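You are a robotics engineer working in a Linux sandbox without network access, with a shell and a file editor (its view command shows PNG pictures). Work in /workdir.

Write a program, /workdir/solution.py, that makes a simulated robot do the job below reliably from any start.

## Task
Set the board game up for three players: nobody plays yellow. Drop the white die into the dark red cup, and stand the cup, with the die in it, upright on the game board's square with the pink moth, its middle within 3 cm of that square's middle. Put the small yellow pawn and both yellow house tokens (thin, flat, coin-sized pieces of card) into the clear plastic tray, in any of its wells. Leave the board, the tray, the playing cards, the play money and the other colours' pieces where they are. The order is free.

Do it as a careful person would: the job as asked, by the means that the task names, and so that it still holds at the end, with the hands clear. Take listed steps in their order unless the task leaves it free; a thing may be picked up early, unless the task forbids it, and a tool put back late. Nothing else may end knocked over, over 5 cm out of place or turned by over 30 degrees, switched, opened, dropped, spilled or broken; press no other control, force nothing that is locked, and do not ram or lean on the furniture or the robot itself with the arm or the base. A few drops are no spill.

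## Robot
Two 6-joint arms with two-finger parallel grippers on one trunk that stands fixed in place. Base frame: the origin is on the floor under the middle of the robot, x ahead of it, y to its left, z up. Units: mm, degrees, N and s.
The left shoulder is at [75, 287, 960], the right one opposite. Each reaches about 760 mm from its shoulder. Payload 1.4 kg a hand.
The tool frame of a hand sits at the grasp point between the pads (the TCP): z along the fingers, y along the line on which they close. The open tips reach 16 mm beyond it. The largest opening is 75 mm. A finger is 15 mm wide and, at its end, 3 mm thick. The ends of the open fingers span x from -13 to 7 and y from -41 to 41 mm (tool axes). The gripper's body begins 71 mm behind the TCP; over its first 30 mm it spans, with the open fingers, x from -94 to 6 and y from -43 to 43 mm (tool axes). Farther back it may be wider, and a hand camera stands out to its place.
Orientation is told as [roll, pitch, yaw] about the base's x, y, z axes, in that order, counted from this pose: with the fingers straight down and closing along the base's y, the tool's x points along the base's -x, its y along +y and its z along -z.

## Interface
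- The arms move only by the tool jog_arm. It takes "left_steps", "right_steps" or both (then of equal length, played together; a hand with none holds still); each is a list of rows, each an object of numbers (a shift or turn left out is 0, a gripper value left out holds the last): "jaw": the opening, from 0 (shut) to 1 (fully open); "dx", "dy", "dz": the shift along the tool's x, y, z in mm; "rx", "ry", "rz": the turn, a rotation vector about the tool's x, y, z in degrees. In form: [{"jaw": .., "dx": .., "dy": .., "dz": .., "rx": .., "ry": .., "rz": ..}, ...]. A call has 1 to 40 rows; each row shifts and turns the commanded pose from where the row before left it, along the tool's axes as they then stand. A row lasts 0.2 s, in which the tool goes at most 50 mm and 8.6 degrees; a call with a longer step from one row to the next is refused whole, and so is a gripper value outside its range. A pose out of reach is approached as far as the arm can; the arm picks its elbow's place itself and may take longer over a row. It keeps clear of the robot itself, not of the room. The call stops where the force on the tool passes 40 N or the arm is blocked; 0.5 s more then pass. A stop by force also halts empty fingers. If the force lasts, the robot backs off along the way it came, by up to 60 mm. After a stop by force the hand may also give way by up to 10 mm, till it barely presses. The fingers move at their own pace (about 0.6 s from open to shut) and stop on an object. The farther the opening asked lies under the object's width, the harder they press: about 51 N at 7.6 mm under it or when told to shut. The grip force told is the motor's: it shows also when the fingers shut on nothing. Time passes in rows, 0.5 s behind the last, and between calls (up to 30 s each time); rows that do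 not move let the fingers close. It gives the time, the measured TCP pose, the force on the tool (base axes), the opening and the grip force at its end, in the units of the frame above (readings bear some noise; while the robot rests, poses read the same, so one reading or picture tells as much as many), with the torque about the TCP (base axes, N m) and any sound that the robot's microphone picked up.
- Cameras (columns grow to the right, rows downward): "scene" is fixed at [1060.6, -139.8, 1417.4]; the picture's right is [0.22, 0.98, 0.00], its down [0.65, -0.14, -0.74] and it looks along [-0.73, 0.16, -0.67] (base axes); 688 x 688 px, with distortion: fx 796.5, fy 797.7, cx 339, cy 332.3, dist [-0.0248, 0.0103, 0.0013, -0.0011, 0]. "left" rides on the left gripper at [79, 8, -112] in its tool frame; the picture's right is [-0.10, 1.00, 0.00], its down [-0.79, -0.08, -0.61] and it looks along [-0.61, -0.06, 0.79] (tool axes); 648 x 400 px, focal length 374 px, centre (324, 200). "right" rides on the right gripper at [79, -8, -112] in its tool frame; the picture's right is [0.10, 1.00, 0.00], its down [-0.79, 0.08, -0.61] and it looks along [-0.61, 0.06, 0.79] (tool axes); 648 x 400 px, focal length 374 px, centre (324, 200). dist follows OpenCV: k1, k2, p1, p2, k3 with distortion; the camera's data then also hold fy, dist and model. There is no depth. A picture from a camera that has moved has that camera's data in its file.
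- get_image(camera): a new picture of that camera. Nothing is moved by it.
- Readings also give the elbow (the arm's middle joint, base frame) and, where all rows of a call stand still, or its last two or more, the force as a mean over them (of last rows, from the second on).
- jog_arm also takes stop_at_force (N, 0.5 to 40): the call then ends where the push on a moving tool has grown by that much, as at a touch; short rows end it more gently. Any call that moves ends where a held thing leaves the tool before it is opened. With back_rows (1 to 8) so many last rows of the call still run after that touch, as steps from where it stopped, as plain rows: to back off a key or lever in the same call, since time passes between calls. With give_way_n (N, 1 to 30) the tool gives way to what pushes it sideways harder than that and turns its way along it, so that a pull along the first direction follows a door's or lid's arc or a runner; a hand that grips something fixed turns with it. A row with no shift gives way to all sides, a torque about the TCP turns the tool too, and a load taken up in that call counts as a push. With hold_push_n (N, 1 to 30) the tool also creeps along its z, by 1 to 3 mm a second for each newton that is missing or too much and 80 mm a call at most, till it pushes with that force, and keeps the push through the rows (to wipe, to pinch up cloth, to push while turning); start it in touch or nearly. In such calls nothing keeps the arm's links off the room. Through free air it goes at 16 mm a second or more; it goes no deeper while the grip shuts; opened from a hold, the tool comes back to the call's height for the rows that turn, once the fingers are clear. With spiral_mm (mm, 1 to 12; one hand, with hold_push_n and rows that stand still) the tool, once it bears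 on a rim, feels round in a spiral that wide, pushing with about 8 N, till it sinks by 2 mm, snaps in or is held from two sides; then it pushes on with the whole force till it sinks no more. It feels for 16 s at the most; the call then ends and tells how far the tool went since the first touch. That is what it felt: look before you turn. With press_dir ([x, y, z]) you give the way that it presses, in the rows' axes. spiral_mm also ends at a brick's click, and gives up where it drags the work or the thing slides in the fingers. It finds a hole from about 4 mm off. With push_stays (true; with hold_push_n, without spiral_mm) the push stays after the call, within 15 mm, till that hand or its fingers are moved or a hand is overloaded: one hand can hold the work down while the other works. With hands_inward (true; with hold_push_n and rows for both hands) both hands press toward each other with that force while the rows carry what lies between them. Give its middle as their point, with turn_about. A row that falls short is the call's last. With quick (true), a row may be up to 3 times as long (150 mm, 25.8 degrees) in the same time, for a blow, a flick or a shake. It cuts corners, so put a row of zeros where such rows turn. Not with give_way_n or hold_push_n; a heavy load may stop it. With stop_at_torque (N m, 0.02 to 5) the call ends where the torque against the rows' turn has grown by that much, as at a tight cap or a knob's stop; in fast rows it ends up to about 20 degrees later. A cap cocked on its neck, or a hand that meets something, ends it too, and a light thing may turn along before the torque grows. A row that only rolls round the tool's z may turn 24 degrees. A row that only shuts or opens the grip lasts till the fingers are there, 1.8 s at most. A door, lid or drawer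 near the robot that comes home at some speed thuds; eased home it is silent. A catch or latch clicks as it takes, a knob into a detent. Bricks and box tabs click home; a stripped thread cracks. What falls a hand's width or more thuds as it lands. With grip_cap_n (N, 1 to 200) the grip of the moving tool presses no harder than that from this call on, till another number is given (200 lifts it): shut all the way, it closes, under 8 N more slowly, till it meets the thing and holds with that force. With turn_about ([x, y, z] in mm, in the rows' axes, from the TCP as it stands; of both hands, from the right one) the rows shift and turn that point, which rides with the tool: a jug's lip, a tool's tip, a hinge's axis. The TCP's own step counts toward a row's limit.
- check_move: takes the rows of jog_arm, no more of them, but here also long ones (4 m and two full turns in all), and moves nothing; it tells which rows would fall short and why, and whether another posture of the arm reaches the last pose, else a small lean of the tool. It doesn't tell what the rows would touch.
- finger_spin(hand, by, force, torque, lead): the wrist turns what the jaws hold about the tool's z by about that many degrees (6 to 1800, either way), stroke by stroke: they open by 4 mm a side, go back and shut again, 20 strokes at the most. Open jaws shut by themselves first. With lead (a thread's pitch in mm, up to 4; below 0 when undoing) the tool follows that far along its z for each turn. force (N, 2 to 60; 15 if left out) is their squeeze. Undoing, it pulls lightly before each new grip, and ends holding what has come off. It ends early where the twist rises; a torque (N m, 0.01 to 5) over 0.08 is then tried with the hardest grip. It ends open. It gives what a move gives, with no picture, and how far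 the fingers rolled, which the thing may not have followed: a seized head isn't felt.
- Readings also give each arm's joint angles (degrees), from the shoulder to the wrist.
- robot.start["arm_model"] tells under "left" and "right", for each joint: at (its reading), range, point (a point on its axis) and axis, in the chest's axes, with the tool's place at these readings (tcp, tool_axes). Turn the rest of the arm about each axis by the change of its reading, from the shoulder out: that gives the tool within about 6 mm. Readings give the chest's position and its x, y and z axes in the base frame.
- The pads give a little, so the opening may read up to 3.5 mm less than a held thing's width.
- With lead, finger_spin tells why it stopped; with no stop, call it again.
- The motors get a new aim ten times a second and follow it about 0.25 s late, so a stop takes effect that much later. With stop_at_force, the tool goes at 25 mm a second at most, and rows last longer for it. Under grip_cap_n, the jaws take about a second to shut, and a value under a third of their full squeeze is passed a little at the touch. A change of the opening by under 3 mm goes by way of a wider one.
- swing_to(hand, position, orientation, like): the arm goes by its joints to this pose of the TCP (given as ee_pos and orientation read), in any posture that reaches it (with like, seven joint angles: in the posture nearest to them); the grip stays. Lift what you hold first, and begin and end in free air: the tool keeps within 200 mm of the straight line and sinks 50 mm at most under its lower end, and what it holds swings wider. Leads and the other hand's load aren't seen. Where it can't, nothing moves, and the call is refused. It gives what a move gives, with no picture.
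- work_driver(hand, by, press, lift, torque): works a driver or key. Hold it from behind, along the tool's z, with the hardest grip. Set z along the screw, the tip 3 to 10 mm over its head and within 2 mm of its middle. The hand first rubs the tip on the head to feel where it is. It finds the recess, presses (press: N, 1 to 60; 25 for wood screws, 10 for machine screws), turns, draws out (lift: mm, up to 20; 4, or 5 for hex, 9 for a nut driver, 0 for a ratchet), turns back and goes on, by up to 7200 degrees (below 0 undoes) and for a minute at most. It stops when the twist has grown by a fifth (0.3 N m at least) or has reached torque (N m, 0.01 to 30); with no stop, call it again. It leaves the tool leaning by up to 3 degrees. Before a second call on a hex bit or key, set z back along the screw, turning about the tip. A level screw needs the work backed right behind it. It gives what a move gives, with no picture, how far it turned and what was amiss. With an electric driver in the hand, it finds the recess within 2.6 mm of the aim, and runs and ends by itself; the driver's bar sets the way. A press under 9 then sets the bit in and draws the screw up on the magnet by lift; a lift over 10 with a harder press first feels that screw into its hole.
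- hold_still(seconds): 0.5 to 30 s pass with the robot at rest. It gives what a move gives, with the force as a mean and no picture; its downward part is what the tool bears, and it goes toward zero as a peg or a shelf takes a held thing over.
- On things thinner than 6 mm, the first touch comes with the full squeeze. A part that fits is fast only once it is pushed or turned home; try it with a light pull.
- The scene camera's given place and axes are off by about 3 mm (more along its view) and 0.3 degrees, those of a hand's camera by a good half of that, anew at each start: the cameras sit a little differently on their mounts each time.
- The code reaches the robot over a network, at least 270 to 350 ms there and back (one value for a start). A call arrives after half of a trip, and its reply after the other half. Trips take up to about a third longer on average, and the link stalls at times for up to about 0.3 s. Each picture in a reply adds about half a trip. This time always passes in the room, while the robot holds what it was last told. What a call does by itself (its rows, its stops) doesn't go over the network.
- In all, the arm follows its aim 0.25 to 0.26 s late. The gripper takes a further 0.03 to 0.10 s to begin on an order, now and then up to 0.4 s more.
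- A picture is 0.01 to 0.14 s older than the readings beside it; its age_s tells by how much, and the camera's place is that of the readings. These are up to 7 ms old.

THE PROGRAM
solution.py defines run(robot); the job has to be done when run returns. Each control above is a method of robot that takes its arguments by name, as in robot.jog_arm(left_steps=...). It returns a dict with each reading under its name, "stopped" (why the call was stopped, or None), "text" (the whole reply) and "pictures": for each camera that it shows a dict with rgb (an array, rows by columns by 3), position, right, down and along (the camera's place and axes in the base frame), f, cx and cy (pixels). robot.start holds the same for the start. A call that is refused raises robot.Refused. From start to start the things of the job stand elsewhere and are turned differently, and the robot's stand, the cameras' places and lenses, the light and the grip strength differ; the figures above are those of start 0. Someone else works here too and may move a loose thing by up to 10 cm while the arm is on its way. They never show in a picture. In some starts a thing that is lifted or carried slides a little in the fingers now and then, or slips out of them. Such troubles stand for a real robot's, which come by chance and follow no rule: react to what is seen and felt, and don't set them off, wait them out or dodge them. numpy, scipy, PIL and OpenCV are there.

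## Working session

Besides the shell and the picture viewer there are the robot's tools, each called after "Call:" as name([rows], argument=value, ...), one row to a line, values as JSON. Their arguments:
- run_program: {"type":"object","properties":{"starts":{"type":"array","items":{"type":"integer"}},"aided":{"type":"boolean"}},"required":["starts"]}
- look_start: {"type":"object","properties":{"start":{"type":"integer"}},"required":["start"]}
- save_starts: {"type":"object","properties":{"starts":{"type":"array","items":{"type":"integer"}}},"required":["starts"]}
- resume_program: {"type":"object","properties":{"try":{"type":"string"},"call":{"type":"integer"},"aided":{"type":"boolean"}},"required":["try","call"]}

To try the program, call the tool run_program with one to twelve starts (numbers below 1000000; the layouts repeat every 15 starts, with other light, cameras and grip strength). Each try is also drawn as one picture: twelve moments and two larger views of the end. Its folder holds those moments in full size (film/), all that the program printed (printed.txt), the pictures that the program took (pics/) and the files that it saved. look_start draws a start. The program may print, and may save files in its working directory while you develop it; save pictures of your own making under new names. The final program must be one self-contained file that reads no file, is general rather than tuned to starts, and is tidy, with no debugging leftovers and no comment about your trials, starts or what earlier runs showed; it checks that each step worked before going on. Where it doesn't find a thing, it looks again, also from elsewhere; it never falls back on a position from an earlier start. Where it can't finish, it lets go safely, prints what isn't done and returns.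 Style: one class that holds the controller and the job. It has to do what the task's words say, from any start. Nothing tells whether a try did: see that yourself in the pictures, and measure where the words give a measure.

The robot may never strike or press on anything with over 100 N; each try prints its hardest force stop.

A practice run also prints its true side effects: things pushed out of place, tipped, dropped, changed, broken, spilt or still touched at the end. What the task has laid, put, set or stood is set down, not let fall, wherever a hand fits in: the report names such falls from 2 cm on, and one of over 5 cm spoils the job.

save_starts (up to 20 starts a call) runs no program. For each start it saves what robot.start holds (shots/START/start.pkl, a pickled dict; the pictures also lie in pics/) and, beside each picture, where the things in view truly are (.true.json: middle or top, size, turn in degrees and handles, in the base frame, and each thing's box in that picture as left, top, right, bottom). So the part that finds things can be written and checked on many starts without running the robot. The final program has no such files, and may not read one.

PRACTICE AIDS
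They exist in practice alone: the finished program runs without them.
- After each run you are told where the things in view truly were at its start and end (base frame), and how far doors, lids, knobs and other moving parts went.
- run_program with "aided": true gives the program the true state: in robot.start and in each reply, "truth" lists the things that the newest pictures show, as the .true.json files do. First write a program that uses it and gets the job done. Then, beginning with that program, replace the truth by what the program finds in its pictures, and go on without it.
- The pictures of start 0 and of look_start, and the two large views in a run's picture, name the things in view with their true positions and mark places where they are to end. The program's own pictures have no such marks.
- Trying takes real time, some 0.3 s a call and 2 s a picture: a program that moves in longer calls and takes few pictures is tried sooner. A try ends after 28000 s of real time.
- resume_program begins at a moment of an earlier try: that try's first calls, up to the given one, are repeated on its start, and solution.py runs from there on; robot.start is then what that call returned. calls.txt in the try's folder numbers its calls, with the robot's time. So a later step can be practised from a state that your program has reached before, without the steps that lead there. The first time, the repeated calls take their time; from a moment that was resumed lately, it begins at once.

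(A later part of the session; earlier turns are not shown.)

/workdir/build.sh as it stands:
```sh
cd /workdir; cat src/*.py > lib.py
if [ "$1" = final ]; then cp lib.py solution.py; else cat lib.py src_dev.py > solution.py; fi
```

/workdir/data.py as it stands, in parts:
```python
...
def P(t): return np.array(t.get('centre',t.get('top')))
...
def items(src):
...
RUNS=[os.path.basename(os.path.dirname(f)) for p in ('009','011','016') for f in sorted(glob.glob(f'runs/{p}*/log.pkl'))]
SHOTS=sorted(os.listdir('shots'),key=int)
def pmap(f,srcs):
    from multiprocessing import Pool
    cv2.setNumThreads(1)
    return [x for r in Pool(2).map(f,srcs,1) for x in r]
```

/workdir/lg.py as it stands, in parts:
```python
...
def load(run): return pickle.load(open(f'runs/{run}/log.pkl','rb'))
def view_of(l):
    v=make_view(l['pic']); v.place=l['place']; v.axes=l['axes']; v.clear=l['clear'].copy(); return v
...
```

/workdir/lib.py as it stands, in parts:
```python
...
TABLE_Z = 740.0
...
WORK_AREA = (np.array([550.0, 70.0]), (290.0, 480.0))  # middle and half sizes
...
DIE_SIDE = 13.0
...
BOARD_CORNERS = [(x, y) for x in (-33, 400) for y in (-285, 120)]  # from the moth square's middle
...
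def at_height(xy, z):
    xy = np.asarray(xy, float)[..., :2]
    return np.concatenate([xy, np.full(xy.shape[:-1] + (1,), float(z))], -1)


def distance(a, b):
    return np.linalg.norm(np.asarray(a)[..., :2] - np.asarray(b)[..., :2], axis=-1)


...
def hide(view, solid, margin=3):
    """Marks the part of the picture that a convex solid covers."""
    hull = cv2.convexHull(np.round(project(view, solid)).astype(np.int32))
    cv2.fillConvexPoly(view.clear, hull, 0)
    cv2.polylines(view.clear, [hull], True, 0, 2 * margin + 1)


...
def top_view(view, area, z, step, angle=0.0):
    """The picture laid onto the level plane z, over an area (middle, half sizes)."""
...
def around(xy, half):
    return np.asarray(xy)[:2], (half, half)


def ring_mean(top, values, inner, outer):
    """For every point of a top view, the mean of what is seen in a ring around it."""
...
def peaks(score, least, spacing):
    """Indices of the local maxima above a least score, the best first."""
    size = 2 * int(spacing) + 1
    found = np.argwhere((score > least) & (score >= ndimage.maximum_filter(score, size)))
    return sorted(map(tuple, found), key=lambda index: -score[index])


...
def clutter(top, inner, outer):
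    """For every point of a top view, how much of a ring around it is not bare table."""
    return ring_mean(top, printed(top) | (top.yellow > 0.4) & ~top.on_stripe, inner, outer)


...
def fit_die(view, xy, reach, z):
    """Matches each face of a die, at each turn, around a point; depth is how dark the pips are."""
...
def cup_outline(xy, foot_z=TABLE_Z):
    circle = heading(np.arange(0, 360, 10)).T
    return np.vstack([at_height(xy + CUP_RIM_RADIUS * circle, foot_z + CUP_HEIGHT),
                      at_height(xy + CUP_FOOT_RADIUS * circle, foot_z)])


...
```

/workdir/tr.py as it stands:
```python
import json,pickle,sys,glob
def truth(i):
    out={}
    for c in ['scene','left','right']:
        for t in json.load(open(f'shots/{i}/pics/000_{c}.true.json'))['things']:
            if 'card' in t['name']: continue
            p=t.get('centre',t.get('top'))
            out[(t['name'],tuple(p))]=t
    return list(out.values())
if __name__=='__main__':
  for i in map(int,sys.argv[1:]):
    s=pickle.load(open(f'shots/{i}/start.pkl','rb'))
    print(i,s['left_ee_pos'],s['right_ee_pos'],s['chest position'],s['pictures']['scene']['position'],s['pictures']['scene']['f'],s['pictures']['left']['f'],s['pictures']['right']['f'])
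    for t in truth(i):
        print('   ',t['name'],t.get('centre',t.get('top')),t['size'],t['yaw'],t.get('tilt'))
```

```bash
cd /workdir && sed -n '/def peek_into_cup/,$p' src/40_ctrl.py; echo ------; cat src_dev.py; echo ------; cat data.py; echo -----; cat lg.py; echo ------; cat t1.py; echo -----; cat t8.py; echo ----; cat vw.py; echo ----; cat pv.py; echo ---; cat sm.py; ls runs
```

```text
    def peek_into_cup(self):
        """Looks down into the cup, from a second side too if the die does not show."""
        xy = self.place_of(self.known("cup"))
        sight = np.add(CAMERA, 250 * turn([0, -18, 0])[:, 2])
        leans = [(0, pitch, yaw) for pitch in (8, 4, 0) for yaw in range(-120, 121, 15)]
        poses = [pose_with(sight, at_height(xy, TABLE_Z), lean) for lean in leans]
        yaws = []
        for hand, pose in self.ranked(HANDS, poses, [-lean[1] for lean in leans], FULL_OPENING):
            if len(yaws) < 2 and all(abs(pose[5] - yaw) >= 60 for yaw in yaws):
                yaws.append(pose[5])
                self.travel(hand, pose, FULL_OPENING)
                if shows_die_in_cup(self.corrected(self.shoot(hand)), xy):
                    return True
        return False

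    def stand_cup(self):
        self.search("moth")
        self.search("cup")
        if self.cup_is_on_moth():
            return
        self.pick("cup", self.plan_on_moth)
        pose = self.bring(self.plan_on_moth, "moth", 18, ["scene"])
        self.lower(self.load.hand, raised(pose, self.load.taken_at[2] - self.load.grasp[2]), 8)
        self.touch_down(self.load.hand)
        self.check_load()
        self.release()

    def stow(self, kind):
        self.search("tray")
        self.search(kind)
        if self.all_stowed(kind):
            return
        self.pick(kind, self.plan_in_tray)
        hand = self.load.hand
        pose = self.bring(self.plan_in_tray, "tray", 24, ["scene"])
        if not self.lower(hand, pose, 14):
            raise Setback("the fingers did not get down to the tray's floor")
        self.check_load()
        self.release()
        self.look(hand)

    def cup_is_on_moth(self):
        return any(distance(self.place_of(cup), self.place_of(moth)) < 18
                   for cup in self.every("cup") for moth in self.every("moth"))

    def open_steps(self):
        """What is not yet done, and the step that does it."""
        steps = [("the die is not in the cup", self.die_in_cup, self.drop_die),
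                 ("the cup is not on the moth square", self.cup_is_on_moth(), self.stand_cup),
                 ("a yellow token is not in the tray", self.all_stowed("token"), partial(self.stow, "token")),
                 ("the yellow pawn is not in the tray", self.all_stowed("pawn"), partial(self.stow, "pawn"))]
        return {lack: step for lack, done, step in steps if not done}

    def set_up(self):
        """Works through the open steps; one that fails three times makes way for the others."""
        for hand in HANDS:
            self.park(hand)
        tries = Counter()
        while True:
            self.withdraw()
            self.look("scene")
            steps = self.open_steps()
            lack = min(steps, key=lambda lack: tries[lack] // 3, default=None)
            if lack is None or tries[lack] >= 9:
                break
            tries[lack] += 1
            try:
                steps[lack]()
            except (Setback, self.robot.Refused) as trouble:
                print(f"Setback: {trouble}.")
                self.let_go_safely()
        print("Not done: " + "; ".join(steps) + "." if steps else "The game is set up for three players.")


def run(robot):
    BoardGameSetter(robot).set_up()
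------


# ======== dev hooks
import pickle, time
np.set_printoptions(precision=1,suppress=True,linewidth=220)
_NAMES=dict(token='yellow house token',pawn='yellow pawn',die='die',cup='dice cup',moth='pink moth square',tray='clear game tray')
class Dbg(BoardGameSetter):
    n=0; log=[]; truth={}
    def shoot(s,camera):
        g=s.robot.get_image(camera=camera); s.n+=1
        s.tr=g.get('truth')
        class R:
            def get_image(_,camera): return g
        real=s.robot; s.robot=R()
        try: shot=BoardGameSetter.shoot(s,camera)
        finally: s.robot=real
        v=s.corrected(shot)
        s.log.append(dict(cam=camera,pic=g['pictures'][camera],place=v.place,axes=v.axes,clear=v.clear.copy(),truth=s.tr,things=[(t.kind,s.place_of(t)) for t in s.things]))
        print(f'[{s.n} {camera} t={s.reading["clock"]}]', '' if camera=='scene' else s.true_pose(camera).round(0))
        return shot
    def look(s,camera,kinds=None):
        t0=time.process_time(); BoardGameSetter.look(s,camera,kinds); out=[]
        for t in s.things:
            if t.last_look==s.looks:
                e=''
                T=[q for q in (s.tr['things'] if isinstance(s.tr,dict) else s.tr or []) if q['name']==_NAMES.get(t.kind,'yellow house token')]
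                if T:
                    q=min(T,key=lambda q:distance(q.get('centre',q.get('top')),s.place_of(t))); e=f" e{s.place_of(t)-q.get('centre',q.get('top'))[:2]}"
                out.append(f"{t.kind}{s.place_of(t).round(0)}{'' if t.kind in('token','cup','moth') else round(t.yaw)} s{t.score:.2f}{e}")
        print('    ',' | '.join(out),'  unseen:',[t.kind for t in s.things if t.last_look!=s.looks],f'{time.process_time()-t0:.1f}s')
    def touch_down(s,hand):
        z=s.true_pose(hand); BoardGameSetter.touch_down(s,hand); print('  touch',(s.true_pose(hand)-z),'lag',round(s.lag(hand),1))
    def lower(s,hand,pose,over):
        r=BoardGameSetter.lower(s,hand,pose,over); print('  lower',hand,pose,'miss',s.true_pose(hand)-pose,'lag',s.read_pose(hand)-s.command[hand],r); return r
    def grip(s,hand,opening,**o):
        w=s.opening(hand); a=s.true_pose(hand); BoardGameSetter.grip(s,hand,opening,**o); print('  grip',hand,w,'->',s.opening(hand),'slide',(s.true_pose(hand)-a)[:2]@plane_turn(a[5]))
    def carry(s,pose,lift):
        h=s.load.hand; w=s.opening(h); BoardGameSetter.carry(s,pose,lift); print('  carried',s.load.kind,s.true_pose(h),'w',w,s.opening(h))
    def seat_tips(s,h):
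        a=s.true_pose(h); T=[]
        def jog(*A,**K):
            BoardGameSetter.jog(s,*A,**K); T.append(round(float(tool_axes(s.read_pose(h))[:,0]@s.reading[h+'_wrist_torque']),2))
        s.jog=jog
        try: BoardGameSetter.seat_tips(s,h)
        finally: del s.jog
        s.seated=s.true_pose(h); print('  seat',T,'roll',s.seated[3].round(1),'pitch',round(a[4]),'yaw',round(a[5]),'F',s.reading[h+'_wrist_force'])
    def pick(s,kind,plan):
        print('== pick',kind); return BoardGameSetter.pick(s,kind,plan)
    def peek_into_cup(s):
        r=BoardGameSetter.peek_into_cup(s); print('  peek',r); return r
def run(robot):
    import contextlib
    real=robot
    class Spy:
        def __getattr__(_,k): return getattr(real,k)
        def jog_arm(_,**k):
            r=real.jog_arm(**k)
            if r['stopped']: print('STOP',r['stopped'][:150])
            return r
    s=Dbg(Spy()); out=open('dev.txt','w')
    try:
        with contextlib.redirect_stdout(out): s.set_up()
    finally:
        out.close(); pickle.dump(s.log,open('log.pkl','wb'))
        print(''.join(l for l in open('dev.txt') if l.startswith(('Setback','Not done','The game','STOP'))))
------
# all pictures with truth: (name, view, truth list, moth place, camera)
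import glob,os,pickle,numpy as np
from lg import *
from tr import truth
NAMES=dict(token='yellow house token',pawn='yellow pawn',die='die',cup='dice cup',moth='pink moth square',tray='clear game tray')
def P(t): return np.array(t.get('centre',t.get('top')))
def tl(l): return l['truth']['things'] if isinstance(l['truth'],dict) else l['truth']
def items(src):
    if src.isdigit():
        s=pickle.load(open(f'shots/{src}/start.pkl','rb')); v=make_view(s['pictures']['scene']); T=truth(int(src))
        m=P([t for t in T if t['name']==NAMES['moth']][0]); v.stripe_x=m[0]+84.5
        yield f'{src}',v,T,m,'scene',WORK_AREA
    else:
        L=load(src); m=P([t for t in tl(L[0]) if t['name']==NAMES['moth']][0])
        for i,l in enumerate(L[:34]):
            v=view_of(l); v.stripe_x=m[0]+84.5
            yield f"{src.replace('_start','/')}#{i+1}{l['cam'][0]}",v,tl(l),m,l['cam'],WORK_AREA if l['cam']=='scene' else around(v.place+v.axes[:,2]*130,220)
RUNS=[os.path.basename(os.path.dirname(f)) for p in ('009','011','016') for f in sorted(glob.glob(f'runs/{p}*/log.pkl'))]
SHOTS=sorted(os.listdir('shots'),key=int)
def pmap(f,srcs):
    from multiprocessing import Pool
    cv2.setNumThreads(1)
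    return [x for r in Pool(2).map(f,srcs,1) for x in r]
-----
import pickle,numpy as np,cv2
from lib import *
from mont import mont
np.set_printoptions(precision=2,suppress=True,linewidth=220)
def load(run): return pickle.load(open(f'runs/{run}/log.pkl','rb'))
def view_of(l):
    v=make_view(l['pic']); v.place=l['place']; v.axes=l['axes']; v.clear=l['clear'].copy(); return v
def crop(l,p,r=30,f=5):
    u=project(view_of(l),p).astype(int); im=np.pad(l['pic']['rgb'],((r,r),(r,r),(0,0)))
    u=np.clip(u,0,np.array(l['pic']['rgb'].shape[1::-1])-1)
    return cv2.resize((255*(im[u[1]:u[1]+2*r,u[0]:u[0]+2*r]/255.)**.75).astype(np.uint8),None,fx=f,fy=f,interpolation=cv2.INTER_CUBIC)
------
import pickle,time,sys,glob,os,numpy as np
from lib import *
from tr import truth
from multiprocessing import Pool
cv2.setNumThreads(1)
np.set_printoptions(precision=0,suppress=True,linewidth=220)
F=dict(token=('yellow house token',1),pawn=('yellow pawn',360),die=('die',90),cup=('dice cup',1),moth=('pink moth square',1),tray=('clear game tray',360))
which=sys.argv[1].split(',')
def one(i):
    s=pickle.load(open(f'shots/{i}/start.pkl','rb')); v=make_view(s['pictures']['scene'])
    T=truth(i); m=np.array([t for t in T if t['name']==F['moth'][0]][0]['top']); v.stripe_x=m[0]+84.5; out={}
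    for k in which:
        if k not in LARGE_KINDS:
            hide(v,at_height(m[:2]+BOARD_CORNERS,TABLE_Z)); hide(v,cup_outline(np.array([t for t in T if t['name']==F['cup'][0]][0]['centre'][:2])))
        n,per=F[k]; r=[f for f in KINDS[k].find(v,WORK_AREA) if f.xy[0]>m[0]-185]; o=[]
        for t in [t for t in T if t['name']==n]:
            c=np.array(t.get('centre',t.get('top'))); f=[f for f in r if distance(f.xy,c)<22]
            o.append(('hit',i,f[0].score,distance(f[0].xy,c),wrapped(f[0].yaw-t['yaw'],per)) if f else ('miss',i)); r=[g for g in r if not f or g is not f[0]]
        out[k]=o+[('false',i,f.score,f.xy) for f in r]
    return out
if __name__=='__main__':
    S=list(map(int,sys.argv[2:])) or sorted(map(int,os.listdir('shots')))
    R=Pool(2).map(one,S)
    for k in which:
        A=[x for r in R for x in r[k]]; H=[x for x in A if x[0]=='hit']
        print(k,'hits',len(H),'lowest',[(x[1],round(float(x[2]),2)) for x in sorted(H,key=lambda x:x[2])[:8]],'median',np.median([x[2] for x in H]).round(2),'worst xy',max(x[3] for x in H).round(),'yaw',[(x[1],round(x[4])) for x in H if abs(x[4])>8])
        print('   miss',[x[1] for x in A if x[0]=='miss']); print('   false',[(x[1],round(float(x[2]),2),str(x[3])) for x in sorted((x for x in A if x[0]=='false'),key=lambda x:-x[2])[:10]])
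-----
from data import *
def one(src):
    out=[]
    for name,v,T,m,cam,area in items(src):
        cup=[P(t) for t in T if t['name']=='dice cup']
        F=find_cups(v,area)
        if cup and cup[0][2]<782:
            f=[f for f in F if distance(f.xy,cup[0])<25]
            vis=sample(v,cup_outline(cup[0][:2])[None,:36])[1].mean()
            if f: out.append(('hit',name,f[0].score,f[0].xy-cup[0][:2])); F=[]
            elif vis>0.7: out.append(('miss',name,vis))
        if not(cup and cup[0][2]>=782): out+=[('false',name,f.score,f.xy) for f in F]
        if cup and cup[0][2]<782: hide(v,cup_outline(cup[0][:2]))
        near=bool(cup) and distance(cup[0],m)<75
        M=find_moths(v,area); vis=top_view(v,around(m,27),TABLE_Z,2).seen.all() and not near
        if M and distance(M[0].xy,m)<22: out.append(('mhit',name,M[0].score,M[0].xy-m[:2]))
        elif M: out.append(('mfalse',name,M[0].score,M[0].xy-m[:2],near))
        elif vis: out.append(('mmiss',name))
    return out
A=pmap(one,SHOTS+RUNS)
for p in ('','m'):
    H=[a for a in A if a[0]==p+'hit']
    print(p,len(H),'lowest',[(a[1],round(float(a[2]),2)) for a in sorted(H,key=lambda a:a[2])[:10]],np.median([a[2] for a in H]))
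    E=np.array([a[3] for a in H]); print(' err',E.mean(0),E.std(0),[(a[1],str(a[3].round())) for a in sorted(H,key=lambda a:-np.linalg.norm(a[3]))[:6]])
    print(' miss',[a[1] for a in A if a[0]==p+'miss']); print(' false',[(a[1],round(float(a[2]),2),str(a[3].round()),*a[4:]) for a in A if a[0]==p+'false'])
----
import sys,pickle,cv2,numpy as np
from mont import mont
L=pickle.load(open(f'runs/{sys.argv[1]}/log.pkl','rb'))
ims=[]
for a in sys.argv[2:]:
    im=L[int(a)-1]['pic']['rgb'].copy()
    if im.shape[0]>400: im=im[250:650,20:668].copy()
    im=(255*(im/255.)**.75).astype(np.uint8)
    cv2.putText(im,a,(5,25),0,.8,(255,255,0),2); ims.append(im)
mont(ims,3 if len(ims)>4 else 2,'v/m.png',0.8 if len(ims)>4 else 1)
----
import sys,glob,cv2,numpy as np
from mont import mont
ims=[]
for a in sys.argv[2:]:
    f=glob.glob(f'runs/{sys.argv[1]}/pics/{int(a):03d}_*.png')[0]
    im=cv2.imread(f)[...,::-1].copy()
    if im.shape[0]>400: im=im[250:650,20:668].copy()
    im=(255*(im/255.)**.75).astype(np.uint8)
    cv2.putText(im,a,(5,25),0,.8,(255,255,0),2); ims.append(im)
mont(ims,3 if len(ims)>4 else 2,'v/m.png',0.8 if len(ims)>4 else 1)
---
import sys,re,glob
for d in sys.argv[1:]:
  for f in sorted(glob.glob(f'runs/{d}*/dev.txt')):
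    print('---',f.split('/')[1]); o=''
    for l in open(f):
        l=re.sub(r' +',' ',l.strip())
        if l.startswith('== pick'): o+='\n '+l[8:]
        elif l.startswith('['): o+=' '+l.split()[1][0].upper()
        elif l.startswith('grip'): o+=' g'+l.split('->')[1].replace(' slide ','').strip()
        elif l.startswith('seat'): o+=' '+l.split(' F ')[0]
        elif l.startswith('carried'): o+=' c'+str(round(float(l.split('[')[1].split()[2])))
        elif l.startswith('lower') and l.endswith('False'): o+=' LOWERFAIL'
        elif l.startswith(('peek','Setb','STOP','Not')): o+=' <'+l[:90]+'>'
    print(o[1:])
002_start0
003_start0
003_start5
003_start7
004_start5
005_start12
005_start4
005_start8
006_start1
006_start5
007_start0
008_start0
008_start8
009_start0
009_start2
009_start3
010_start0
010_start2
011_start16
011_start19
011_start20
011_start21
011_start22
011_start23
012_start19
012_start23
013_start19
013_start23
014_start19
014_start23
015_start19
015_start23
016_start24
016_start25
016_start26
016_start27
016_start28
016_start29
019_start100
019_start101
019_start102
019_start103
019_start104
019_start105
020_start102
021_start102
022_start102
022_start104
023_start100
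023_start102
023_start103
023_start104
024_start100
025_start103
025_start104
026_start28
026_start29
027_start102
027_start106
027_start107
027_start108
027_start109
027_start110
```

```bash
cd /workdir && ls runs/027_start109 runs/027_start109/pics | head -60; cat runs/027_start109/dev.txt | head -50; echo; cat runs/027_start110/dev.txt | head -40; echo; sed -n 1,60p runs/027_start106/dev.txt
```

```text
runs/027_start109:
calls.txt
dev.txt
film
film.png
log.pkl
pics
printed.txt
solution.py

runs/027_start109/pics:
000_left.json
000_left.png
000_right.json
000_right.png
000_scene.json
000_scene.png
003_scene.json
003_scene.png
006_right.json
006_right.png
010_right.json
010_right.png
015_scene.json
015_scene.png
018_right.json
018_right.png
022_right.json
022_right.png
027_scene.json
027_scene.png
030_right.json
030_right.png
034_right.json
034_right.png
045_right.json
045_right.png
056_right.json
056_right.png
061_scene.json
061_scene.png
064_right.json
064_right.png
067_right.json
067_right.png
076_scene.json
076_scene.png
089_scene.json
089_scene.png
092_left.json
092_left.png
095_left.json
095_left.png
109_scene.json
109_scene.png
114_left.json
114_left.png
119_scene.json
119_scene.png
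121_left.json
[1 scene t=2.7] 
     cup[ 484. -178.] s0.94 | moth[ 603. -225.] s0.60 | tray[680. 162.]135 s0.77 | token[462. 176.] s0.52 | token[497. 218.] s0.51 | pawn[484.  45.]89 s0.77 | die[458.  29.]5 s0.81   unseen: [] 6.8s
== pick die
[2 right t=13.6] [356.  16. 878.   0. -32.   5.]
     token[450. 184.] s0.83 | pawn[473.  53.]89 s0.80 | die[447.  36.]0 s0.83   unseen: ['cup', 'moth', 'tray', 'token'] 1.8s
[3 right t=19.4] [441.  39. 796.   1. -32.  -0.]
        unseen: ['cup', 'moth', 'tray', 'token', 'token', 'pawn'] 1.5s
Setback: no die is in sight.
[4 scene t=27.1] 
     cup[ 474. -173.] s0.95 | moth[ 594. -220.] s1.00 | tray[672. 171.]134 s0.78 | token[452. 183.] s0.83 | token[487. 226.] s0.51 | pawn[475.  52.]89 s0.80 | die[448.  35.]5 s0.82   unseen: [] 5.2s
== pick die
[5 right t=36.4] [369.  27. 879.   0. -23.   5.]
     token[452. 184.] s0.90 | token[486. 226.] s0.80 | pawn[475.  53.]91 s0.83 | die[449.  36.]0 s0.86   unseen: ['cup', 'moth', 'tray'] 2.3s
[6 right t=42.8] [441.  40. 796.   1. -32.  -0.]
        unseen: ['cup', 'moth', 'tray', 'token', 'token', 'pawn'] 1.8s
Setback: no die is in sight.
[7 scene t=50.8] 
     cup[ 474. -172.] s0.94 | moth[ 594. -219.] s1.00 | tray[673. 172.]134 s0.78 | token[452. 184.] s0.90 | token[487. 226.] s0.80 | pawn[475.  53.]91 s0.83 | die[448.  36.]5 s0.81   unseen: [] 5.7s
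== pick die
[8 right t=60.4] [368.  28. 881.   0. -23.   5.]
     token[452. 184.] s0.88 | token[486. 226.] s0.80 | pawn[474.  53.]92 s0.83 | die[449.  36.]0 s0.84   unseen: ['cup', 'moth', 'tray'] 2.2s
[9 right t=66.7] [441.  40. 797.   1. -32.  -0.]
     die[449.  36.]0 s0.71   unseen: ['cup', 'moth', 'tray', 'token', 'token', 'pawn'] 1.9s
  lower right [441.6  35.7 756.7   0.  -32.    0. ] miss [ 0.5  0.1 -0.  -0.1 -0.1 -0.1] lag [ 0.3  3.2  7.1  0.6 -0.6 -0.3] True
  touch [ 0.2  0.5 -1.1  0.2 -0.1 -0.1] lag 11.0
  grip right 34.6 -> 12.7 slide [0.4 0.4]
  carried die [ 467.6 -173.1  844.6   -0.3  -18.    -0.3] w 12.7 12.7
[10 right t=84.6] [ 468. -173.  845.   -0.  -18.   -0.]
     cup[ 475. -173.] s0.83   unseen: ['moth', 'tray', 'token', 'token', 'pawn'] 0.4s
  lower right [ 469.7 -172.9  806.8    0.   -18.     0. ] miss [ 0.1  0.2 -1.4  0.1 -0.  -0. ] lag [ 1.4  1.8  5.   0.  -0.9 -0. ] True
  grip right 12.7 -> 22.7 slide [-2.  -0.8]
[11 right t=101.5] [ 478. -192.  859.   -1.    7.  -75.]
  peek True
[12 scene t=107.2] 
     cup[ 473. -173.] s0.83 | moth[ 594. -220.] s1.00 | tray[672. 172.]134 s0.78 | token[452. 184.] s0.88 | token[486. 226.] s0.80 | pawn[474.  53.]92 s0.83   unseen: [] 6.3s
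== pick cup
[13 right t=116.8] [ 417. -175.  879.    0.  -24.   -0.]
     cup[ 472. -173.] s0.85   unseen: ['moth', 'tray', 'token', 'token', 'pawn'] 2.2s
[14 right t=122.0] [ 473. -173.  857.    0.  -25.   -0.]
     cup[ 473. -173.] s0.85   unseen: ['moth', 'tray', 'token', 'token', 'pawn'] 2.1s
  lower right [ 470.8 -173.4  798.5    0.   -24.     0. ] miss [-0.4  0.7 -0.5 -0.2 -0.  -0. ] lag [ 1.7  0.9  5.3 -0.3 -0.7 -0.1] True
  grip right 74.7 -> 61.4 slide [-0.5  0.7]
  carried cup [ 588.3 -219.5  820.1   -0.3  -24.     0. ] w 61.4 61.4
[15 scene t=136.9] 
     moth[ 594. -220.] s1.00   unseen: ['tray', 'token', 'token', 'pawn'] 0.7s
  lower right [ 591.3 -220.   799.     0.   -24.     0. ] miss [ 3.7  0.7  2.4  0.4 -0.6 -0.2] lag [-0.5  0.8  4.1 -0.2  0.1 -0.1] True
  touch [ 4.1  0.3 -4.8  0.2 -1.1 -0.1] lag 14.3
  grip right 61.4 -> 75.1 slide [-2.2 -0.3]
[16 scene t=155.0] 
     moth[ 594. -220.] s1.00 | tray[672. 172.]134 s0.79 | token[451. 184.] s0.88 | token[486. 226.] s0.80 | pawn[474.  53.]92 s0.83 | cup[ 605. -218.] s0.96   unseen: [] 6.2s

[1 scene t=2.8] 
     cup[397. -85.] s0.96 | moth[ 492. -220.] s0.64 | tray[565.  91.]348 s0.79 | token[411. 346.] s0.84 | token[374. 192.] s0.77 | pawn[374.  53.]89 s0.85 | upended token[ 321. -249.]0 s1.00   unseen: [] 6.1s
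[2 left t=12.4] [327.  11. 927.  -1.  -0.  -0.]
     cup[395. -94.] s0.90 | token[371. 183.] s0.84 | pawn[370.  45.]90 s0.85 | die[332. -33.]65 s0.80   unseen: ['moth', 'tray', 'token', 'upended token'] 2.6s
== pick die
[3 left t=18.1] [277.  -6. 878.  -0. -18. -24.]
     pawn[371.  44.]91 s0.87   unseen: ['cup', 'moth', 'tray', 'token', 'token', 'upended token'] 2.4s
Setback: no die is in sight.
[4 scene t=24.5] 
     cup[395. -94.] s0.90 | moth[ 489. -231.] s1.00 | tray[561.  83.]348 s0.79 | token[408. 339.] s0.85 | token[371. 183.] s0.84 | pawn[371.  44.]91 s0.87 | upended token[ 319. -261.]0 s1.00 | die[ 440. -236.]45 s0.80 | upended token[329. 137.]0 s1.00 | upended token[332. 170.]0 s1.00   unseen: [] 6.1s
== pick die
[5 right t=33.7] [ 414. -261.  885.   -0.   -6.   45.]
        unseen: ['cup', 'moth', 'tray', 'token', 'token', 'pawn', 'upended token', 'upended token', 'upended token'] 2.4s
Setback: no die is in sight.
[6 scene t=40.1] 
     cup[395. -94.] s0.90 | moth[ 490. -230.] s1.00 | tray[562.  84.]348 s0.79 | token[408. 339.] s0.84 | token[371. 183.] s0.84 | pawn[372.  45.]91 s0.87 | upended token[ 321. -261.]0 s1.00 | upended token[328. 138.]0 s1.00 | upended token[333. 172.]0 s1.00   unseen: [] 6.1s
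[7 left t=49.8] [324.  10. 927.   0.  -2.   0.]
     token[371. 183.] s0.88 | pawn[372.  45.]90 s0.85 | die[334. -32.]65 s0.81   unseen: ['cup', 'moth', 'tray', 'token', 'upended token', 'upended token', 'upended token'] 3.3s
== pick die
[8 left t=56.2] [278.  -5. 878.  -1. -17. -24.]
     pawn[372.  45.]91 s0.86   unseen: ['cup', 'moth', 'tray', 'token', 'token', 'upended token', 'upended token', 'upended token'] 2.4s
Setback: no die is in sight.
[9 scene t=62.5] 
     cup[395. -93.] s0.90 | moth[ 490. -229.] s1.00 | tray[561.  84.]348 s0.79 | token[408. 339.] s0.85 | token[371. 183.] s0.88 | pawn[372.  45.]91 s0.86 | upended token[ 321. -260.]0 s1.00 | upended token[329. 137.]0 s1.00   unseen: [] 5.9s
== pick cup
[10 right t=71.8] [346. -94. 880.  -0. -18.   0.]
     cup[397. -88.] s0.95 | pawn[373.  50.]90 s0.90   unseen: ['moth', 'tray', 'token', 'token', 'upended token', 'upended token'] 2.5s
[11 right t=77.2] [397. -85. 857.   0. -19.  -0.]
     cup[397. -88.] s0.92 | moth[ 490. -224.] s0.56   unseen: ['tray', 'token', 'token', 'pawn', 'upended token', 'upended token'] 2.5s
  lower right [393.2 -88.2 798.9   0.  -18.    0. ] miss [ 1.2  1.  -1.   0.2  0.1  0.1] lag [ 2.9  2.5  4.6  0.5 -0.6 -0.1] True
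  grip right 74.7 -> 60.1 slide [-0.8 -0.6]
  carried cup [ 484.7 -224.8  819.7   -0.5  -17.5   -0.3] w 60.1 60.1
[12 scene t=93.6] 
     moth[ 490. -224.] s0.56   unseen: ['tray', 'token', 'token', 'pawn', 'upended token', 'upended token'] 0.9s
  lower right [ 485.8 -224.4  798.9    0.   -18.     0. ] miss [-0.5  0.6  0.6  0.  -0.1  0.1] lag [ 1.7  2.1  5.2  0.1 -0.5  0.1] True
  touch [ 0.8  0.9 -1.5  0.1 -0.2  0. ] lag 13.7
  grip right 60.1 -> 74.7 slide [ 1.7 -0.3]
[13 scene t=110.4] 
     moth[ 490. -224.] s0.56 | tray[562.  88.]348 s0.79 | token[408. 342.] s0.85 | token[372. 187.] s0.88 | pawn[372.  49.]90 s0.90 | upended token[ 323. -254.]0 s1.00 | upended token[331. 140.]0 s1.00 | cup[ 487. -226.] s0.95 | upended token[334. 189.]0 s1.00   unseen: [] 6.8s
== pick token

[1 scene t=2.9] 
     cup[ 470. -113.] s0.88 | moth[ 546. -225.] s0.63 | tray[614. 185.]126 s0.82 | token[416. 303.] s0.78 | token[410. 147.] s0.74 | pawn[428.  47.]90 s0.84 | die[460.  10.]70 s0.88   unseen: [] 5.9s
== pick die
[2 left t=12.9] [399.  32. 884.  -0. -18. -20.]
     pawn[433.  43.]91 s0.89 | die[465.   6.]70 s0.91   unseen: ['cup', 'moth', 'tray', 'token', 'token'] 1.7s
[3 left t=18.7] [461.   4. 798.  -1. -25. -20.]
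     die[468.   4.]75 s0.91   unseen: ['cup', 'moth', 'tray', 'token', 'token', 'pawn'] 1.8s
  lower left [462.3   5.7 757.1   0.  -24.  -15. ] miss [-0.4  1.1  3.4  0.4  0.4  0. ] lag [-1.4  2.  14.1  1.1  0.6 -0.2] True
  touch [ 0.1  0.3 -0.6 -0.  -0.   0. ] lag 18.5
  grip left 34.4 -> 12.2 slide [1.7 1.7]
  carried die [ 477.3 -115.6  852.8   -0.1  -30.3  -44.4] w 12.2 12.2
[4 left t=38.7] [ 477. -116.  853.   -0.  -30.  -44.]
     cup[ 474. -128.] s0.93   unseen: ['moth', 'tray', 'token', 'token', 'pawn'] 0.4s
Setback: no clear pose is in reach.
  carried die [461.    4.9 841.    0.4 -23.4 -15.2] w 12.2 12.2
  lower left [462.    7.1 761.9   0.4 -23.6 -15. ] miss [ 0.5  0.1  0.7 -0.3 -0.4  0.4] lag [ 1.7 -2.7  7.9 -0.3 -0.7  0.2] True
  grip left 12.2 -> 22.2 slide [-0.1  0.1]
[5 scene t=58.2] 
     moth[ 551. -233.] s1.00 | tray[620. 182.]126 s0.81 | token[420. 298.] s0.78 | token[415. 142.] s0.74 | pawn[432.  41.]91 s0.89 | cup[469. -88.] s0.89 | die[462.   6.]75 s0.86   unseen: [] 6.0s
== pick die
[6 left t=68.1] [400.  25. 881.   1. -17. -16.]
     pawn[431.  41.]91 s0.90 | die[461.   7.]75 s0.92   unseen: ['moth', 'tray', 'token', 'token', 'cup'] 2.2s
[7 left t=74.1] [456.   6. 797.  -0. -19. -15.]
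     die[461.   8.]75 s0.82   unseen: ['moth', 'tray', 'token', 'token', 'pawn', 'cup'] 1.7s
  lower left [455.5   9.  757.1   0.  -18.  -15. ] miss [-1.3  1.  -0.2  0.2  0.6 -0.2] lag [ 0.2 -1.4  7.9 -0.1 -0.4  0.2] True
  touch [-0.2 -0.1 -0.4 -0.  -0.  -0.1] lag 12.5
  grip left 34.1 -> 12.2 slide [ 4.7 -0.5]
  carried die [465.1 -83.6 852.5   0.  -24.5 -29.8] w 12.2 12.2
[8 left t=91.2] [465. -83. 852.   0. -25. -30.]
     cup[469. -92.] s0.92   unseen: ['moth', 'tray', 'token', 'token', 'pawn'] 0.4s
  lower left [465.1 -89.9 806.3   0.  -24.  -30. ] miss [-1.7  0.4 -5.6  0.2  0.4 -0.3] lag [ 1.2 -0.4  4.1  0.2 -0.3 -0.3] True
  grip left 12.2 -> 22.3 slide [ 0.5 -0.2]
[9 right t=112.5] [ 474. -112.  867.    0.    8.  -75.]
Setback: a move ended early: right hand out of reach, approached as far as the arm can.
[10 scene t=119.3] 
     moth[ 551. -233.] s1.00 | tray[619. 182.]126 s0.82 | token[419. 299.] s0.78 | token[414. 142.] s0.73 | pawn[431.  41.]91 s0.90 | cup[469. -90.] s0.92   unseen: [] 6.4s
[11 left t=129.7] [383.  11. 925.   1.  -0.  -0.]
     token[413. 142.] s1.06 | pawn[431.  42.]89 s0.87   unseen: ['moth', 'tray', 'token', 'cup'] 2.2s
[12 left t=134.7] [382. 190. 923.  -1.   1.   0.]
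     token[419. 298.] s1.09 | token[413. 142.] s1.08 | pawn[431.  41.]90 s0.90   unseen: ['moth', 'tray', 'cup'] 2.4s
[13 right t=143.2] [ 380. -170.  926.    0.    0.   -0.]
        unseen: ['moth', 'tray', 'token', 'token', 'pawn', 'cup'] 2.2s
[14 left t=151.4] [381. 368. 925.  -1.  -0.   0.]
     token[417. 299.] s1.10   unseen: ['moth', 'tray', 'token', 'pawn', 'cup'] 2.1s
[15 right t=159.2] [ 379. -329.  926.   -0.   -0.    0.]
        unseen: ['moth', 'tray', 'token', 'token', 'pawn', 'cup'] 2.3s
[16 left t=167.7] [381. 494. 930.  -1.  -1.   0.]
     token[417. 299.] s1.03   unseen: ['moth', 'tray', 'token', 'pawn', 'cup'] 2.0s
[17 left t=174.6] [446.  24. 920.   3. -17.  -2.]
     cup[468. -87.] s0.91   unseen: ['moth', 'tray', 'token', 'token', 'pawn'] 2.0s
[18 left t=179.4] [453. 184. 925.  -1. -17.   1.]
        unseen: ['moth', 'tray', 'token', 'token', 'pawn', 'cup'] 2.2s
[19 right t=188.1] [ 451. -170.  927.    1.  -18.   -0.]
     moth[ 547. -228.] s0.53 | cup[466. -83.] s0.92 | die[ 646. -127.]90 s0.80 | die[ 517. -267.]45 s0.78   unseen: ['tray', 'token', 'token', 'pawn'] 2.2s
== pick die
Setback: no hand can take the die to its place.
[20 scene t=193.9] 
     moth[ 547. -228.] s0.53 | tray[616. 186.]126 s0.82 | token[416. 302.] s1.03 | token[411. 145.] s1.08 | pawn[429.  44.]90 s0.90 | cup[466. -84.] s0.92   unseen: ['die'] 6.7s
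== pick cup
[21 right t=204.5] [416. -85. 882.   1. -19.  -1.]
```

```bash
cd /workdir && cat > t9.py <<'EOF'
from data import *
import lib,sys
def cands(view, area):
    top = top_view(view, area, TABLE_Z + DIE_SIDE / 2, 0.7)
    lightness = np.minimum(top.light, cv2.medianBlur(top.light, 5) + 0.2)
    disc = cv2.getStructuringElement(cv2.MORPH_ELLIPSE, (9, 9))
    closed = cv2.morphologyEx(lightness, cv2.MORPH_CLOSE, disc)
    pips = np.clip(closed - lightness - 0.05, 0, 0.5) * (closed > -1.6)
    inner=ring_mean(top, pips, 0, 8); outer=ring_mean(top, pips, 14, 28); near=ring_mean(top,pips,12,18)
    white = ring_mean(top, (top.yellow > 0.35) | (np.abs(top.green) > 0.15), 0, 7)
    c1=clutter(top,14,28); c2=clutter(top,10,16)
    whole = ndimage.minimum_filter(top.seen, 19)
    out=[]
    for rank,index in enumerate(peaks((inner-outer)*(white<0.35)*(c1<0.5)*whole,0.012,14)[:24]):
        d=fit_die(view, top.xy[index], 6, TABLE_Z + DIE_SIDE)
        out.append(dict(rank=rank,xy=d.xy,score=d.score,depth=d.depth,inner=inner[index],outer=outer[index],near=near[index],white=white[index],c1=c1[index],c2=c2[index]))
    return out
EXTRA={'027_start109':([448,36],[1,2,3,4,5,6,7,8,9],[594,-220]),'027_start110':([333,-32],[1,2,3,4,5,6,7,8,9],[490,-230]),'027_start106':([462,6],[1,2,3,5,6,7,10,11,12,13,14,15,16,17,18,19],[549,-230])}
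def items2(src):
    if src in EXTRA:
        L=load(src); die,idx,m=EXTRA[src]
        for i in idx:
            l=L[i-1]; v=view_of(l); v.stripe_x=m[0]+84.5
            T=[dict(name='die',centre=[*die,746.5])] if not(src.endswith('106') and i>7) else []
            T+=[dict(name='dice cup',centre=[*p,777]) for k,p in l['things'] if k=='cup']
            yield f"{src.replace('_start','/')}#{i}{l['cam'][0]}",v,T,np.array([*m,741.]),l['cam'],WORK_AREA if l['cam']=='scene' else around(v.place+v.axes[:,2]*130,220)
    else: yield from items(src)
def one(src):
    out=[]
    for name,v,T,m,cam,area in items2(src):
        cup=[P(t) for t in T if t['name']=='dice cup']
        if cup and cup[0][2]<782: hide(v,cup_outline(cup[0][:2]))
        if cam=='scene': hide(v,at_height(m[:2]+BOARD_CORNERS,TABLE_Z))
        die=[P(t) for t in T if t['name']=='die']
        die=[d for d in die if d[2]<749 and not(cup and distance(d,cup[0])<30)]
        vis=bool(die) and top_view(v,around(die[0],16),TABLE_Z+13,2).seen.all()
        out.append(dict(name=name,cam=cam,die=die[0] if die else None,vis=vis,m=m,c=cands(v,area),held=any(P(t)[2]>=749 for t in T if t['name']=='die')))
    return out
if __name__=='__main__':
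    A=pmap(one,list(EXTRA)+RUNS+SHOTS); pickle.dump(A,open('t9.pkl','wb'))
EOF
sh build.sh; time python t9.py
```

```text
Still running in the background as job /tmp/bash_jobs.1000/102b816eac1a (pid 5874).
```

```bash
cd /workdir && cat /tmp/bash_jobs.1000/102b816eac1a/stderr; cat > t9b.py <<'EOF'
from data import *
A=pickle.load(open('t9.pkl','rb'))
def onboard(xy,m):
    o=xy-m[:2]; return ((o>np.min(BOARD_CORNERS,0))&(o<np.max(BOARD_CORNERS,0))).all()
H=[];M=[];F=[]
for a in A:
    t=[c for c in a['c'] if a['die'] is not None and distance(c['xy'],a['die'])<25 and c['score']>0.6]
    if t: H.append((a,max(t,key=lambda c:c['score'])))
    elif a['vis']: M.append(a['name'])
    for c in a['c']:
        if (a['die'] is None or distance(c['xy'],a['die'])>=25) and c['score']>0.62 and c['depth']>0.3 and c['xy'][0]>a['m'][0]-185 and not a['held']: F.append((a,c))
print(len(A),'hits',len(H),'miss',M)
f=lambda a,c:f"{a['name']:16s} r{c['rank']:2d} s{c['score']:.2f} d{c['depth']:.2f} in{c['inner']:.3f} out{c['outer']:.3f} near{c['near']:.3f} w{c['white']:.2f} c1 {c['c1']:.2f} c2 {c['c2']:.2f} {(c['xy']-a['m'][:2]).round()}"
for key,sg in (('rank',-1),('score',1),('depth',1),('c1',-1),('c2',-1),('near',-1)):
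    print('--',key)
    for a,c in sorted(H,key=lambda h:sg*h[1][key])[:6]: print(f(a,c))
F=[(a,c) for a,c in F if not onboard(c['xy'],a['m'])]
print('false',len(F),sum(c['score']>0.78 for a,c in F),sum(c['score']>0.74 for a,c in F))
for a,c in sorted(F,key=lambda h:-h[1]['score'])[:40]: print(f(a,c))
EOF
python t9b.py
```

```text
real	20m9.366s
user	38m28.161s
sys	0m34.909s
520 hits 147 miss ['027/109#2r', '027/109#3r', '027/109#6r', '027/110#5r', '011/19#2r', '011/19#3r', '011/19#4r']
-- rank
009/2#23s        r10 s0.64 d1.03 in0.037 out0.001 near0.000 w0.00 c1 0.00 c2 -0.00 [-126.  228.]
027/110#3l       r 6 s0.92 d0.50 in0.076 out0.021 near0.004 w0.01 c1 0.00 c2 0.01 [-154.  194.]
027/110#8l       r 6 s0.89 d0.49 in0.075 out0.022 near0.002 w0.01 c1 0.00 c2 0.01 [-153.  196.]
009/2#28s        r 6 s0.77 d0.47 in0.055 out0.005 near0.007 w0.00 c1 0.02 c2 0.00 [-127.  223.]
49               r 6 s0.82 d0.40 in0.045 out0.006 near0.004 w-0.00 c1 0.05 c2 -0.00 [-144.  249.]
2                r 5 s0.75 d0.47 in0.046 out0.001 near0.001 w-0.00 c1 0.00 c2 0.00 [-128.  222.]
-- score
34               r 0 s0.62 d0.42 in0.119 out0.002 near0.008 w-0.00 c1 0.09 c2 0.04 [-147.  263.]
016/28#1s        r 1 s0.63 d0.92 in0.106 out0.002 near0.008 w0.00 c1 0.01 c2 0.00 [-142.  192.]
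009/2#23s        r10 s0.64 d1.03 in0.037 out0.001 near0.000 w0.00 c1 0.00 c2 -0.00 [-126.  228.]
35               r 0 s0.66 d0.56 in0.116 out0.002 near0.008 w-0.00 c1 0.19 c2 0.22 [-162.  184.]
58               r 0 s0.66 d0.66 in0.115 out0.006 near0.012 w0.00 c1 0.00 c2 -0.00 [-148.  186.]
5                r 4 s0.70 d1.95 in0.065 out0.001 near0.010 w0.00 c1 0.00 c2 -0.00 [-156.  181.]
-- depth
62               r 1 s0.76 d0.37 in0.121 out0.000 near0.000 w0.04 c1 0.00 c2 0.00 [-123.  215.]
40               r 2 s0.83 d0.37 in0.076 out0.000 near0.000 w-0.00 c1 0.00 c2 -0.00 [-106.  194.]
37               r 1 s0.72 d0.39 in0.073 out0.008 near0.000 w0.00 c1 0.06 c2 0.00 [-86. 270.]
49               r 6 s0.82 d0.40 in0.045 out0.006 near0.004 w-0.00 c1 0.05 c2 -0.00 [-144.  249.]
34               r 0 s0.62 d0.42 in0.119 out0.002 near0.008 w-0.00 c1 0.09 c2 0.04 [-147.  263.]
016/29#1s        r 3 s0.80 d0.43 in0.062 out0.000 near0.001 w0.06 c1 0.00 c2 0.00 [-145.  192.]
-- c1
35               r 0 s0.66 d0.56 in0.116 out0.002 near0.008 w-0.00 c1 0.19 c2 0.22 [-162.  184.]
38               r 0 s0.84 d1.06 in0.177 out0.004 near0.004 w0.07 c1 0.16 c2 0.04 [-148.  184.]
11               r 1 s0.73 d0.77 in0.104 out0.001 near0.008 w0.00 c1 0.11 c2 0.05 [-143.  145.]
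011/22#1s        r 0 s0.80 d0.93 in0.144 out0.016 near0.008 w0.00 c1 0.11 c2 0.00 [-88. 263.]
41               r 2 s0.84 d0.57 in0.062 out0.000 near0.004 w0.00 c1 0.10 c2 0.03 [-140.  141.]
016/26#1s        r 0 s0.76 d0.65 in0.097 out0.000 near0.009 w0.00 c1 0.09 c2 0.07 [-138.  140.]
-- c2
35               r 0 s0.66 d0.56 in0.116 out0.002 near0.008 w-0.00 c1 0.19 c2 0.22 [-162.  184.]
53               r 4 s0.70 d0.60 in0.095 out0.002 near0.014 w0.00 c1 0.07 c2 0.09 [-156.  176.]
016/26#1s        r 0 s0.76 d0.65 in0.097 out0.000 near0.009 w0.00 c1 0.09 c2 0.07 [-138.  140.]
50               r 0 s0.73 d0.70 in0.103 out0.000 near0.001 w0.00 c1 0.02 c2 0.06 [-150.  187.]
027/106#3l       r 0 s0.94 d0.91 in0.126 out0.006 near0.022 w0.00 c1 0.01 c2 0.05 [-80. 234.]
11               r 1 s0.73 d0.77 in0.104 out0.001 near0.008 w0.00 c1 0.11 c2 0.05 [-143.  145.]
-- near
027/109#9r       r 0 s0.72 d0.72 in0.125 out0.018 near0.033 w0.12 c1 0.07 c2 0.00 [-143.  255.]
027/110#9s       r 0 s0.76 d0.97 in0.194 out0.009 near0.031 w0.00 c1 0.02 c2 -0.00 [-157.  196.]
027/110#6s       r 0 s0.75 d0.95 in0.197 out0.008 near0.031 w-0.00 c1 0.03 c2 -0.00 [-157.  196.]
027/110#4s       r 0 s0.76 d0.97 in0.193 out0.008 near0.029 w-0.00 c1 0.03 c2 -0.00 [-158.  195.]
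027/110#1s       r 0 s0.75 d0.97 in0.195 out0.008 near0.029 w0.00 c1 0.03 c2 0.00 [-154.  206.]
016/25#3l        r 1 s0.92 d1.28 in0.178 out0.004 near0.027 w0.06 c1 0.00 c2 0.01 [-114.  187.]
false 1891 154 436
4                r 5 s0.90 d0.36 in0.066 out0.010 near0.018 w0.00 c1 -0.00 c2 0.00 [ 48. 457.]
027/106#5s       r10 s0.90 d0.40 in0.079 out0.016 near0.022 w0.00 c1 0.00 c2 0.00 [ 69. 464.]
016/25#13s       r 8 s0.89 d0.37 in0.066 out0.011 near0.014 w0.00 c1 -0.00 c2 0.00 [ 59. 195.]
4                r 4 s0.89 d0.39 in0.074 out0.014 near0.021 w0.00 c1 -0.00 c2 0.00 [ 72. 432.]
016/25#20s       r 8 s0.89 d0.37 in0.064 out0.008 near0.011 w0.00 c1 0.00 c2 0.00 [ 59. 204.]
016/25#1s        r 6 s0.89 d0.46 in0.078 out0.015 near0.017 w0.00 c1 0.00 c2 0.00 [ 62. 157.]
027/106#1s       r10 s0.89 d0.38 in0.077 out0.015 near0.021 w0.00 c1 0.00 c2 0.00 [ 70. 459.]
027/106#1s       r11 s0.89 d0.40 in0.079 out0.017 near0.020 w0.00 c1 0.00 c2 0.00 [ 55. 481.]
027/106#10s      r 8 s0.89 d0.39 in0.078 out0.015 near0.022 w0.00 c1 0.00 c2 0.00 [ 68. 464.]
027/106#10s      r 7 s0.89 d0.39 in0.080 out0.016 near0.024 w0.00 c1 0.00 c2 0.00 [ 61. 474.]
027/106#5s       r 9 s0.89 d0.40 in0.080 out0.016 near0.024 w0.00 c1 0.00 c2 0.00 [ 60. 476.]
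016/25#20s       r 7 s0.89 d0.40 in0.068 out0.011 near0.015 w-0.00 c1 -0.00 c2 0.00 [ 61. 183.]
016/25#27s       r 9 s0.89 d0.40 in0.077 out0.016 near0.017 w0.00 c1 0.00 c2 0.00 [ 62. 168.]
25               r10 s0.88 d0.38 in0.065 out0.008 near0.012 w0.00 c1 0.00 c2 0.00 [ 59. 205.]
016/25#27s       r 8 s0.88 d0.42 in0.078 out0.015 near0.019 w0.00 c1 0.00 c2 0.00 [ 61. 181.]
016/25#1s        r 8 s0.88 d0.38 in0.067 out0.009 near0.013 w0.00 c1 0.00 c2 0.00 [ 59. 205.]
016/25#1s        r 7 s0.88 d0.41 in0.077 out0.015 near0.019 w0.00 c1 0.00 c2 0.00 [ 60. 184.]
25               r 8 s0.88 d0.42 in0.077 out0.015 near0.019 w0.00 c1 0.00 c2 0.00 [ 60. 184.]
5                r 6 s0.88 d0.33 in0.057 out0.009 near0.014 w0.00 c1 -0.00 c2 0.00 [ -2. 290.]
25               r 9 s0.88 d0.46 in0.078 out0.016 near0.017 w0.00 c1 0.00 c2 0.00 [ 62. 158.]
016/25#13s       r 7 s0.88 d0.37 in0.065 out0.008 near0.011 w0.00 c1 0.00 c2 0.00 [ 59. 206.]
5                r 2 s0.87 d0.38 in0.077 out0.012 near0.018 w-0.00 c1 0.00 c2 0.00 [ 40. 281.]
37               r 5 s0.87 d0.32 in0.065 out0.012 near0.017 w0.00 c1 0.00 c2 0.00 [  9. 387.]
016/25#27s       r10 s0.87 d0.36 in0.066 out0.008 near0.012 w0.00 c1 -0.00 c2 0.00 [ 59. 205.]
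50               r 6 s0.87 d0.40 in0.080 out0.019 near0.028 w-0.00 c1 0.00 c2 -0.00 [ 50. 279.]
53               r 8 s0.87 d0.39 in0.069 out0.014 near0.018 w-0.00 c1 0.00 c2 0.00 [ 32. 222.]
37               r 3 s0.87 d0.36 in0.070 out0.012 near0.019 w0.00 c1 0.00 c2 0.00 [ 51. 390.]
45               r10 s0.87 d0.32 in0.052 out0.008 near0.015 w0.03 c1 0.00 c2 0.00 [ 84. 398.]
55               r 6 s0.86 d0.34 in0.066 out0.012 near0.019 w-0.00 c1 0.00 c2 0.00 [-17. 226.]
59               r 3 s0.86 d0.36 in0.073 out0.015 near0.021 w0.00 c1 0.00 c2 -0.00 [  9. 332.]
53               r 3 s0.86 d0.50 in0.104 out0.011 near0.017 w0.00 c1 -0.00 c2 0.00 [ 50. 273.]
45               r 5 s0.86 d0.33 in0.060 out0.008 near0.012 w0.02 c1 0.00 c2 0.00 [ 84. 301.]
59               r 4 s0.86 d0.34 in0.071 out0.014 near0.020 w0.07 c1 0.00 c2 0.00 [ 80. 334.]
47               r 5 s0.86 d0.40 in0.085 out0.015 near0.023 w-0.00 c1 0.00 c2 0.00 [ 31. 365.]
50               r 8 s0.85 d0.33 in0.064 out0.009 near0.014 w-0.00 c1 -0.00 c2 0.00 [  2. 289.]
37               r 4 s0.85 d0.33 in0.069 out0.013 near0.018 w0.19 c1 0.00 c2 0.00 [ 96. 394.]
55               r 3 s0.85 d0.44 in0.083 out0.012 near0.019 w0.00 c1 0.00 c2 0.00 [ 29. 229.]
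5                r 5 s0.85 d0.34 in0.073 out0.015 near0.020 w-0.00 c1 0.00 c2 0.00 [ 90. 271.]
50               r 4 s0.85 d0.35 in0.077 out0.015 near0.022 w-0.00 c1 0.00 c2 0.00 [ 27. 283.]
47               r 7 s0.84 d0.34 in0.070 out0.014 near0.016 w-0.00 c1 -0.00 c2 0.00 [-11. 381.]
```

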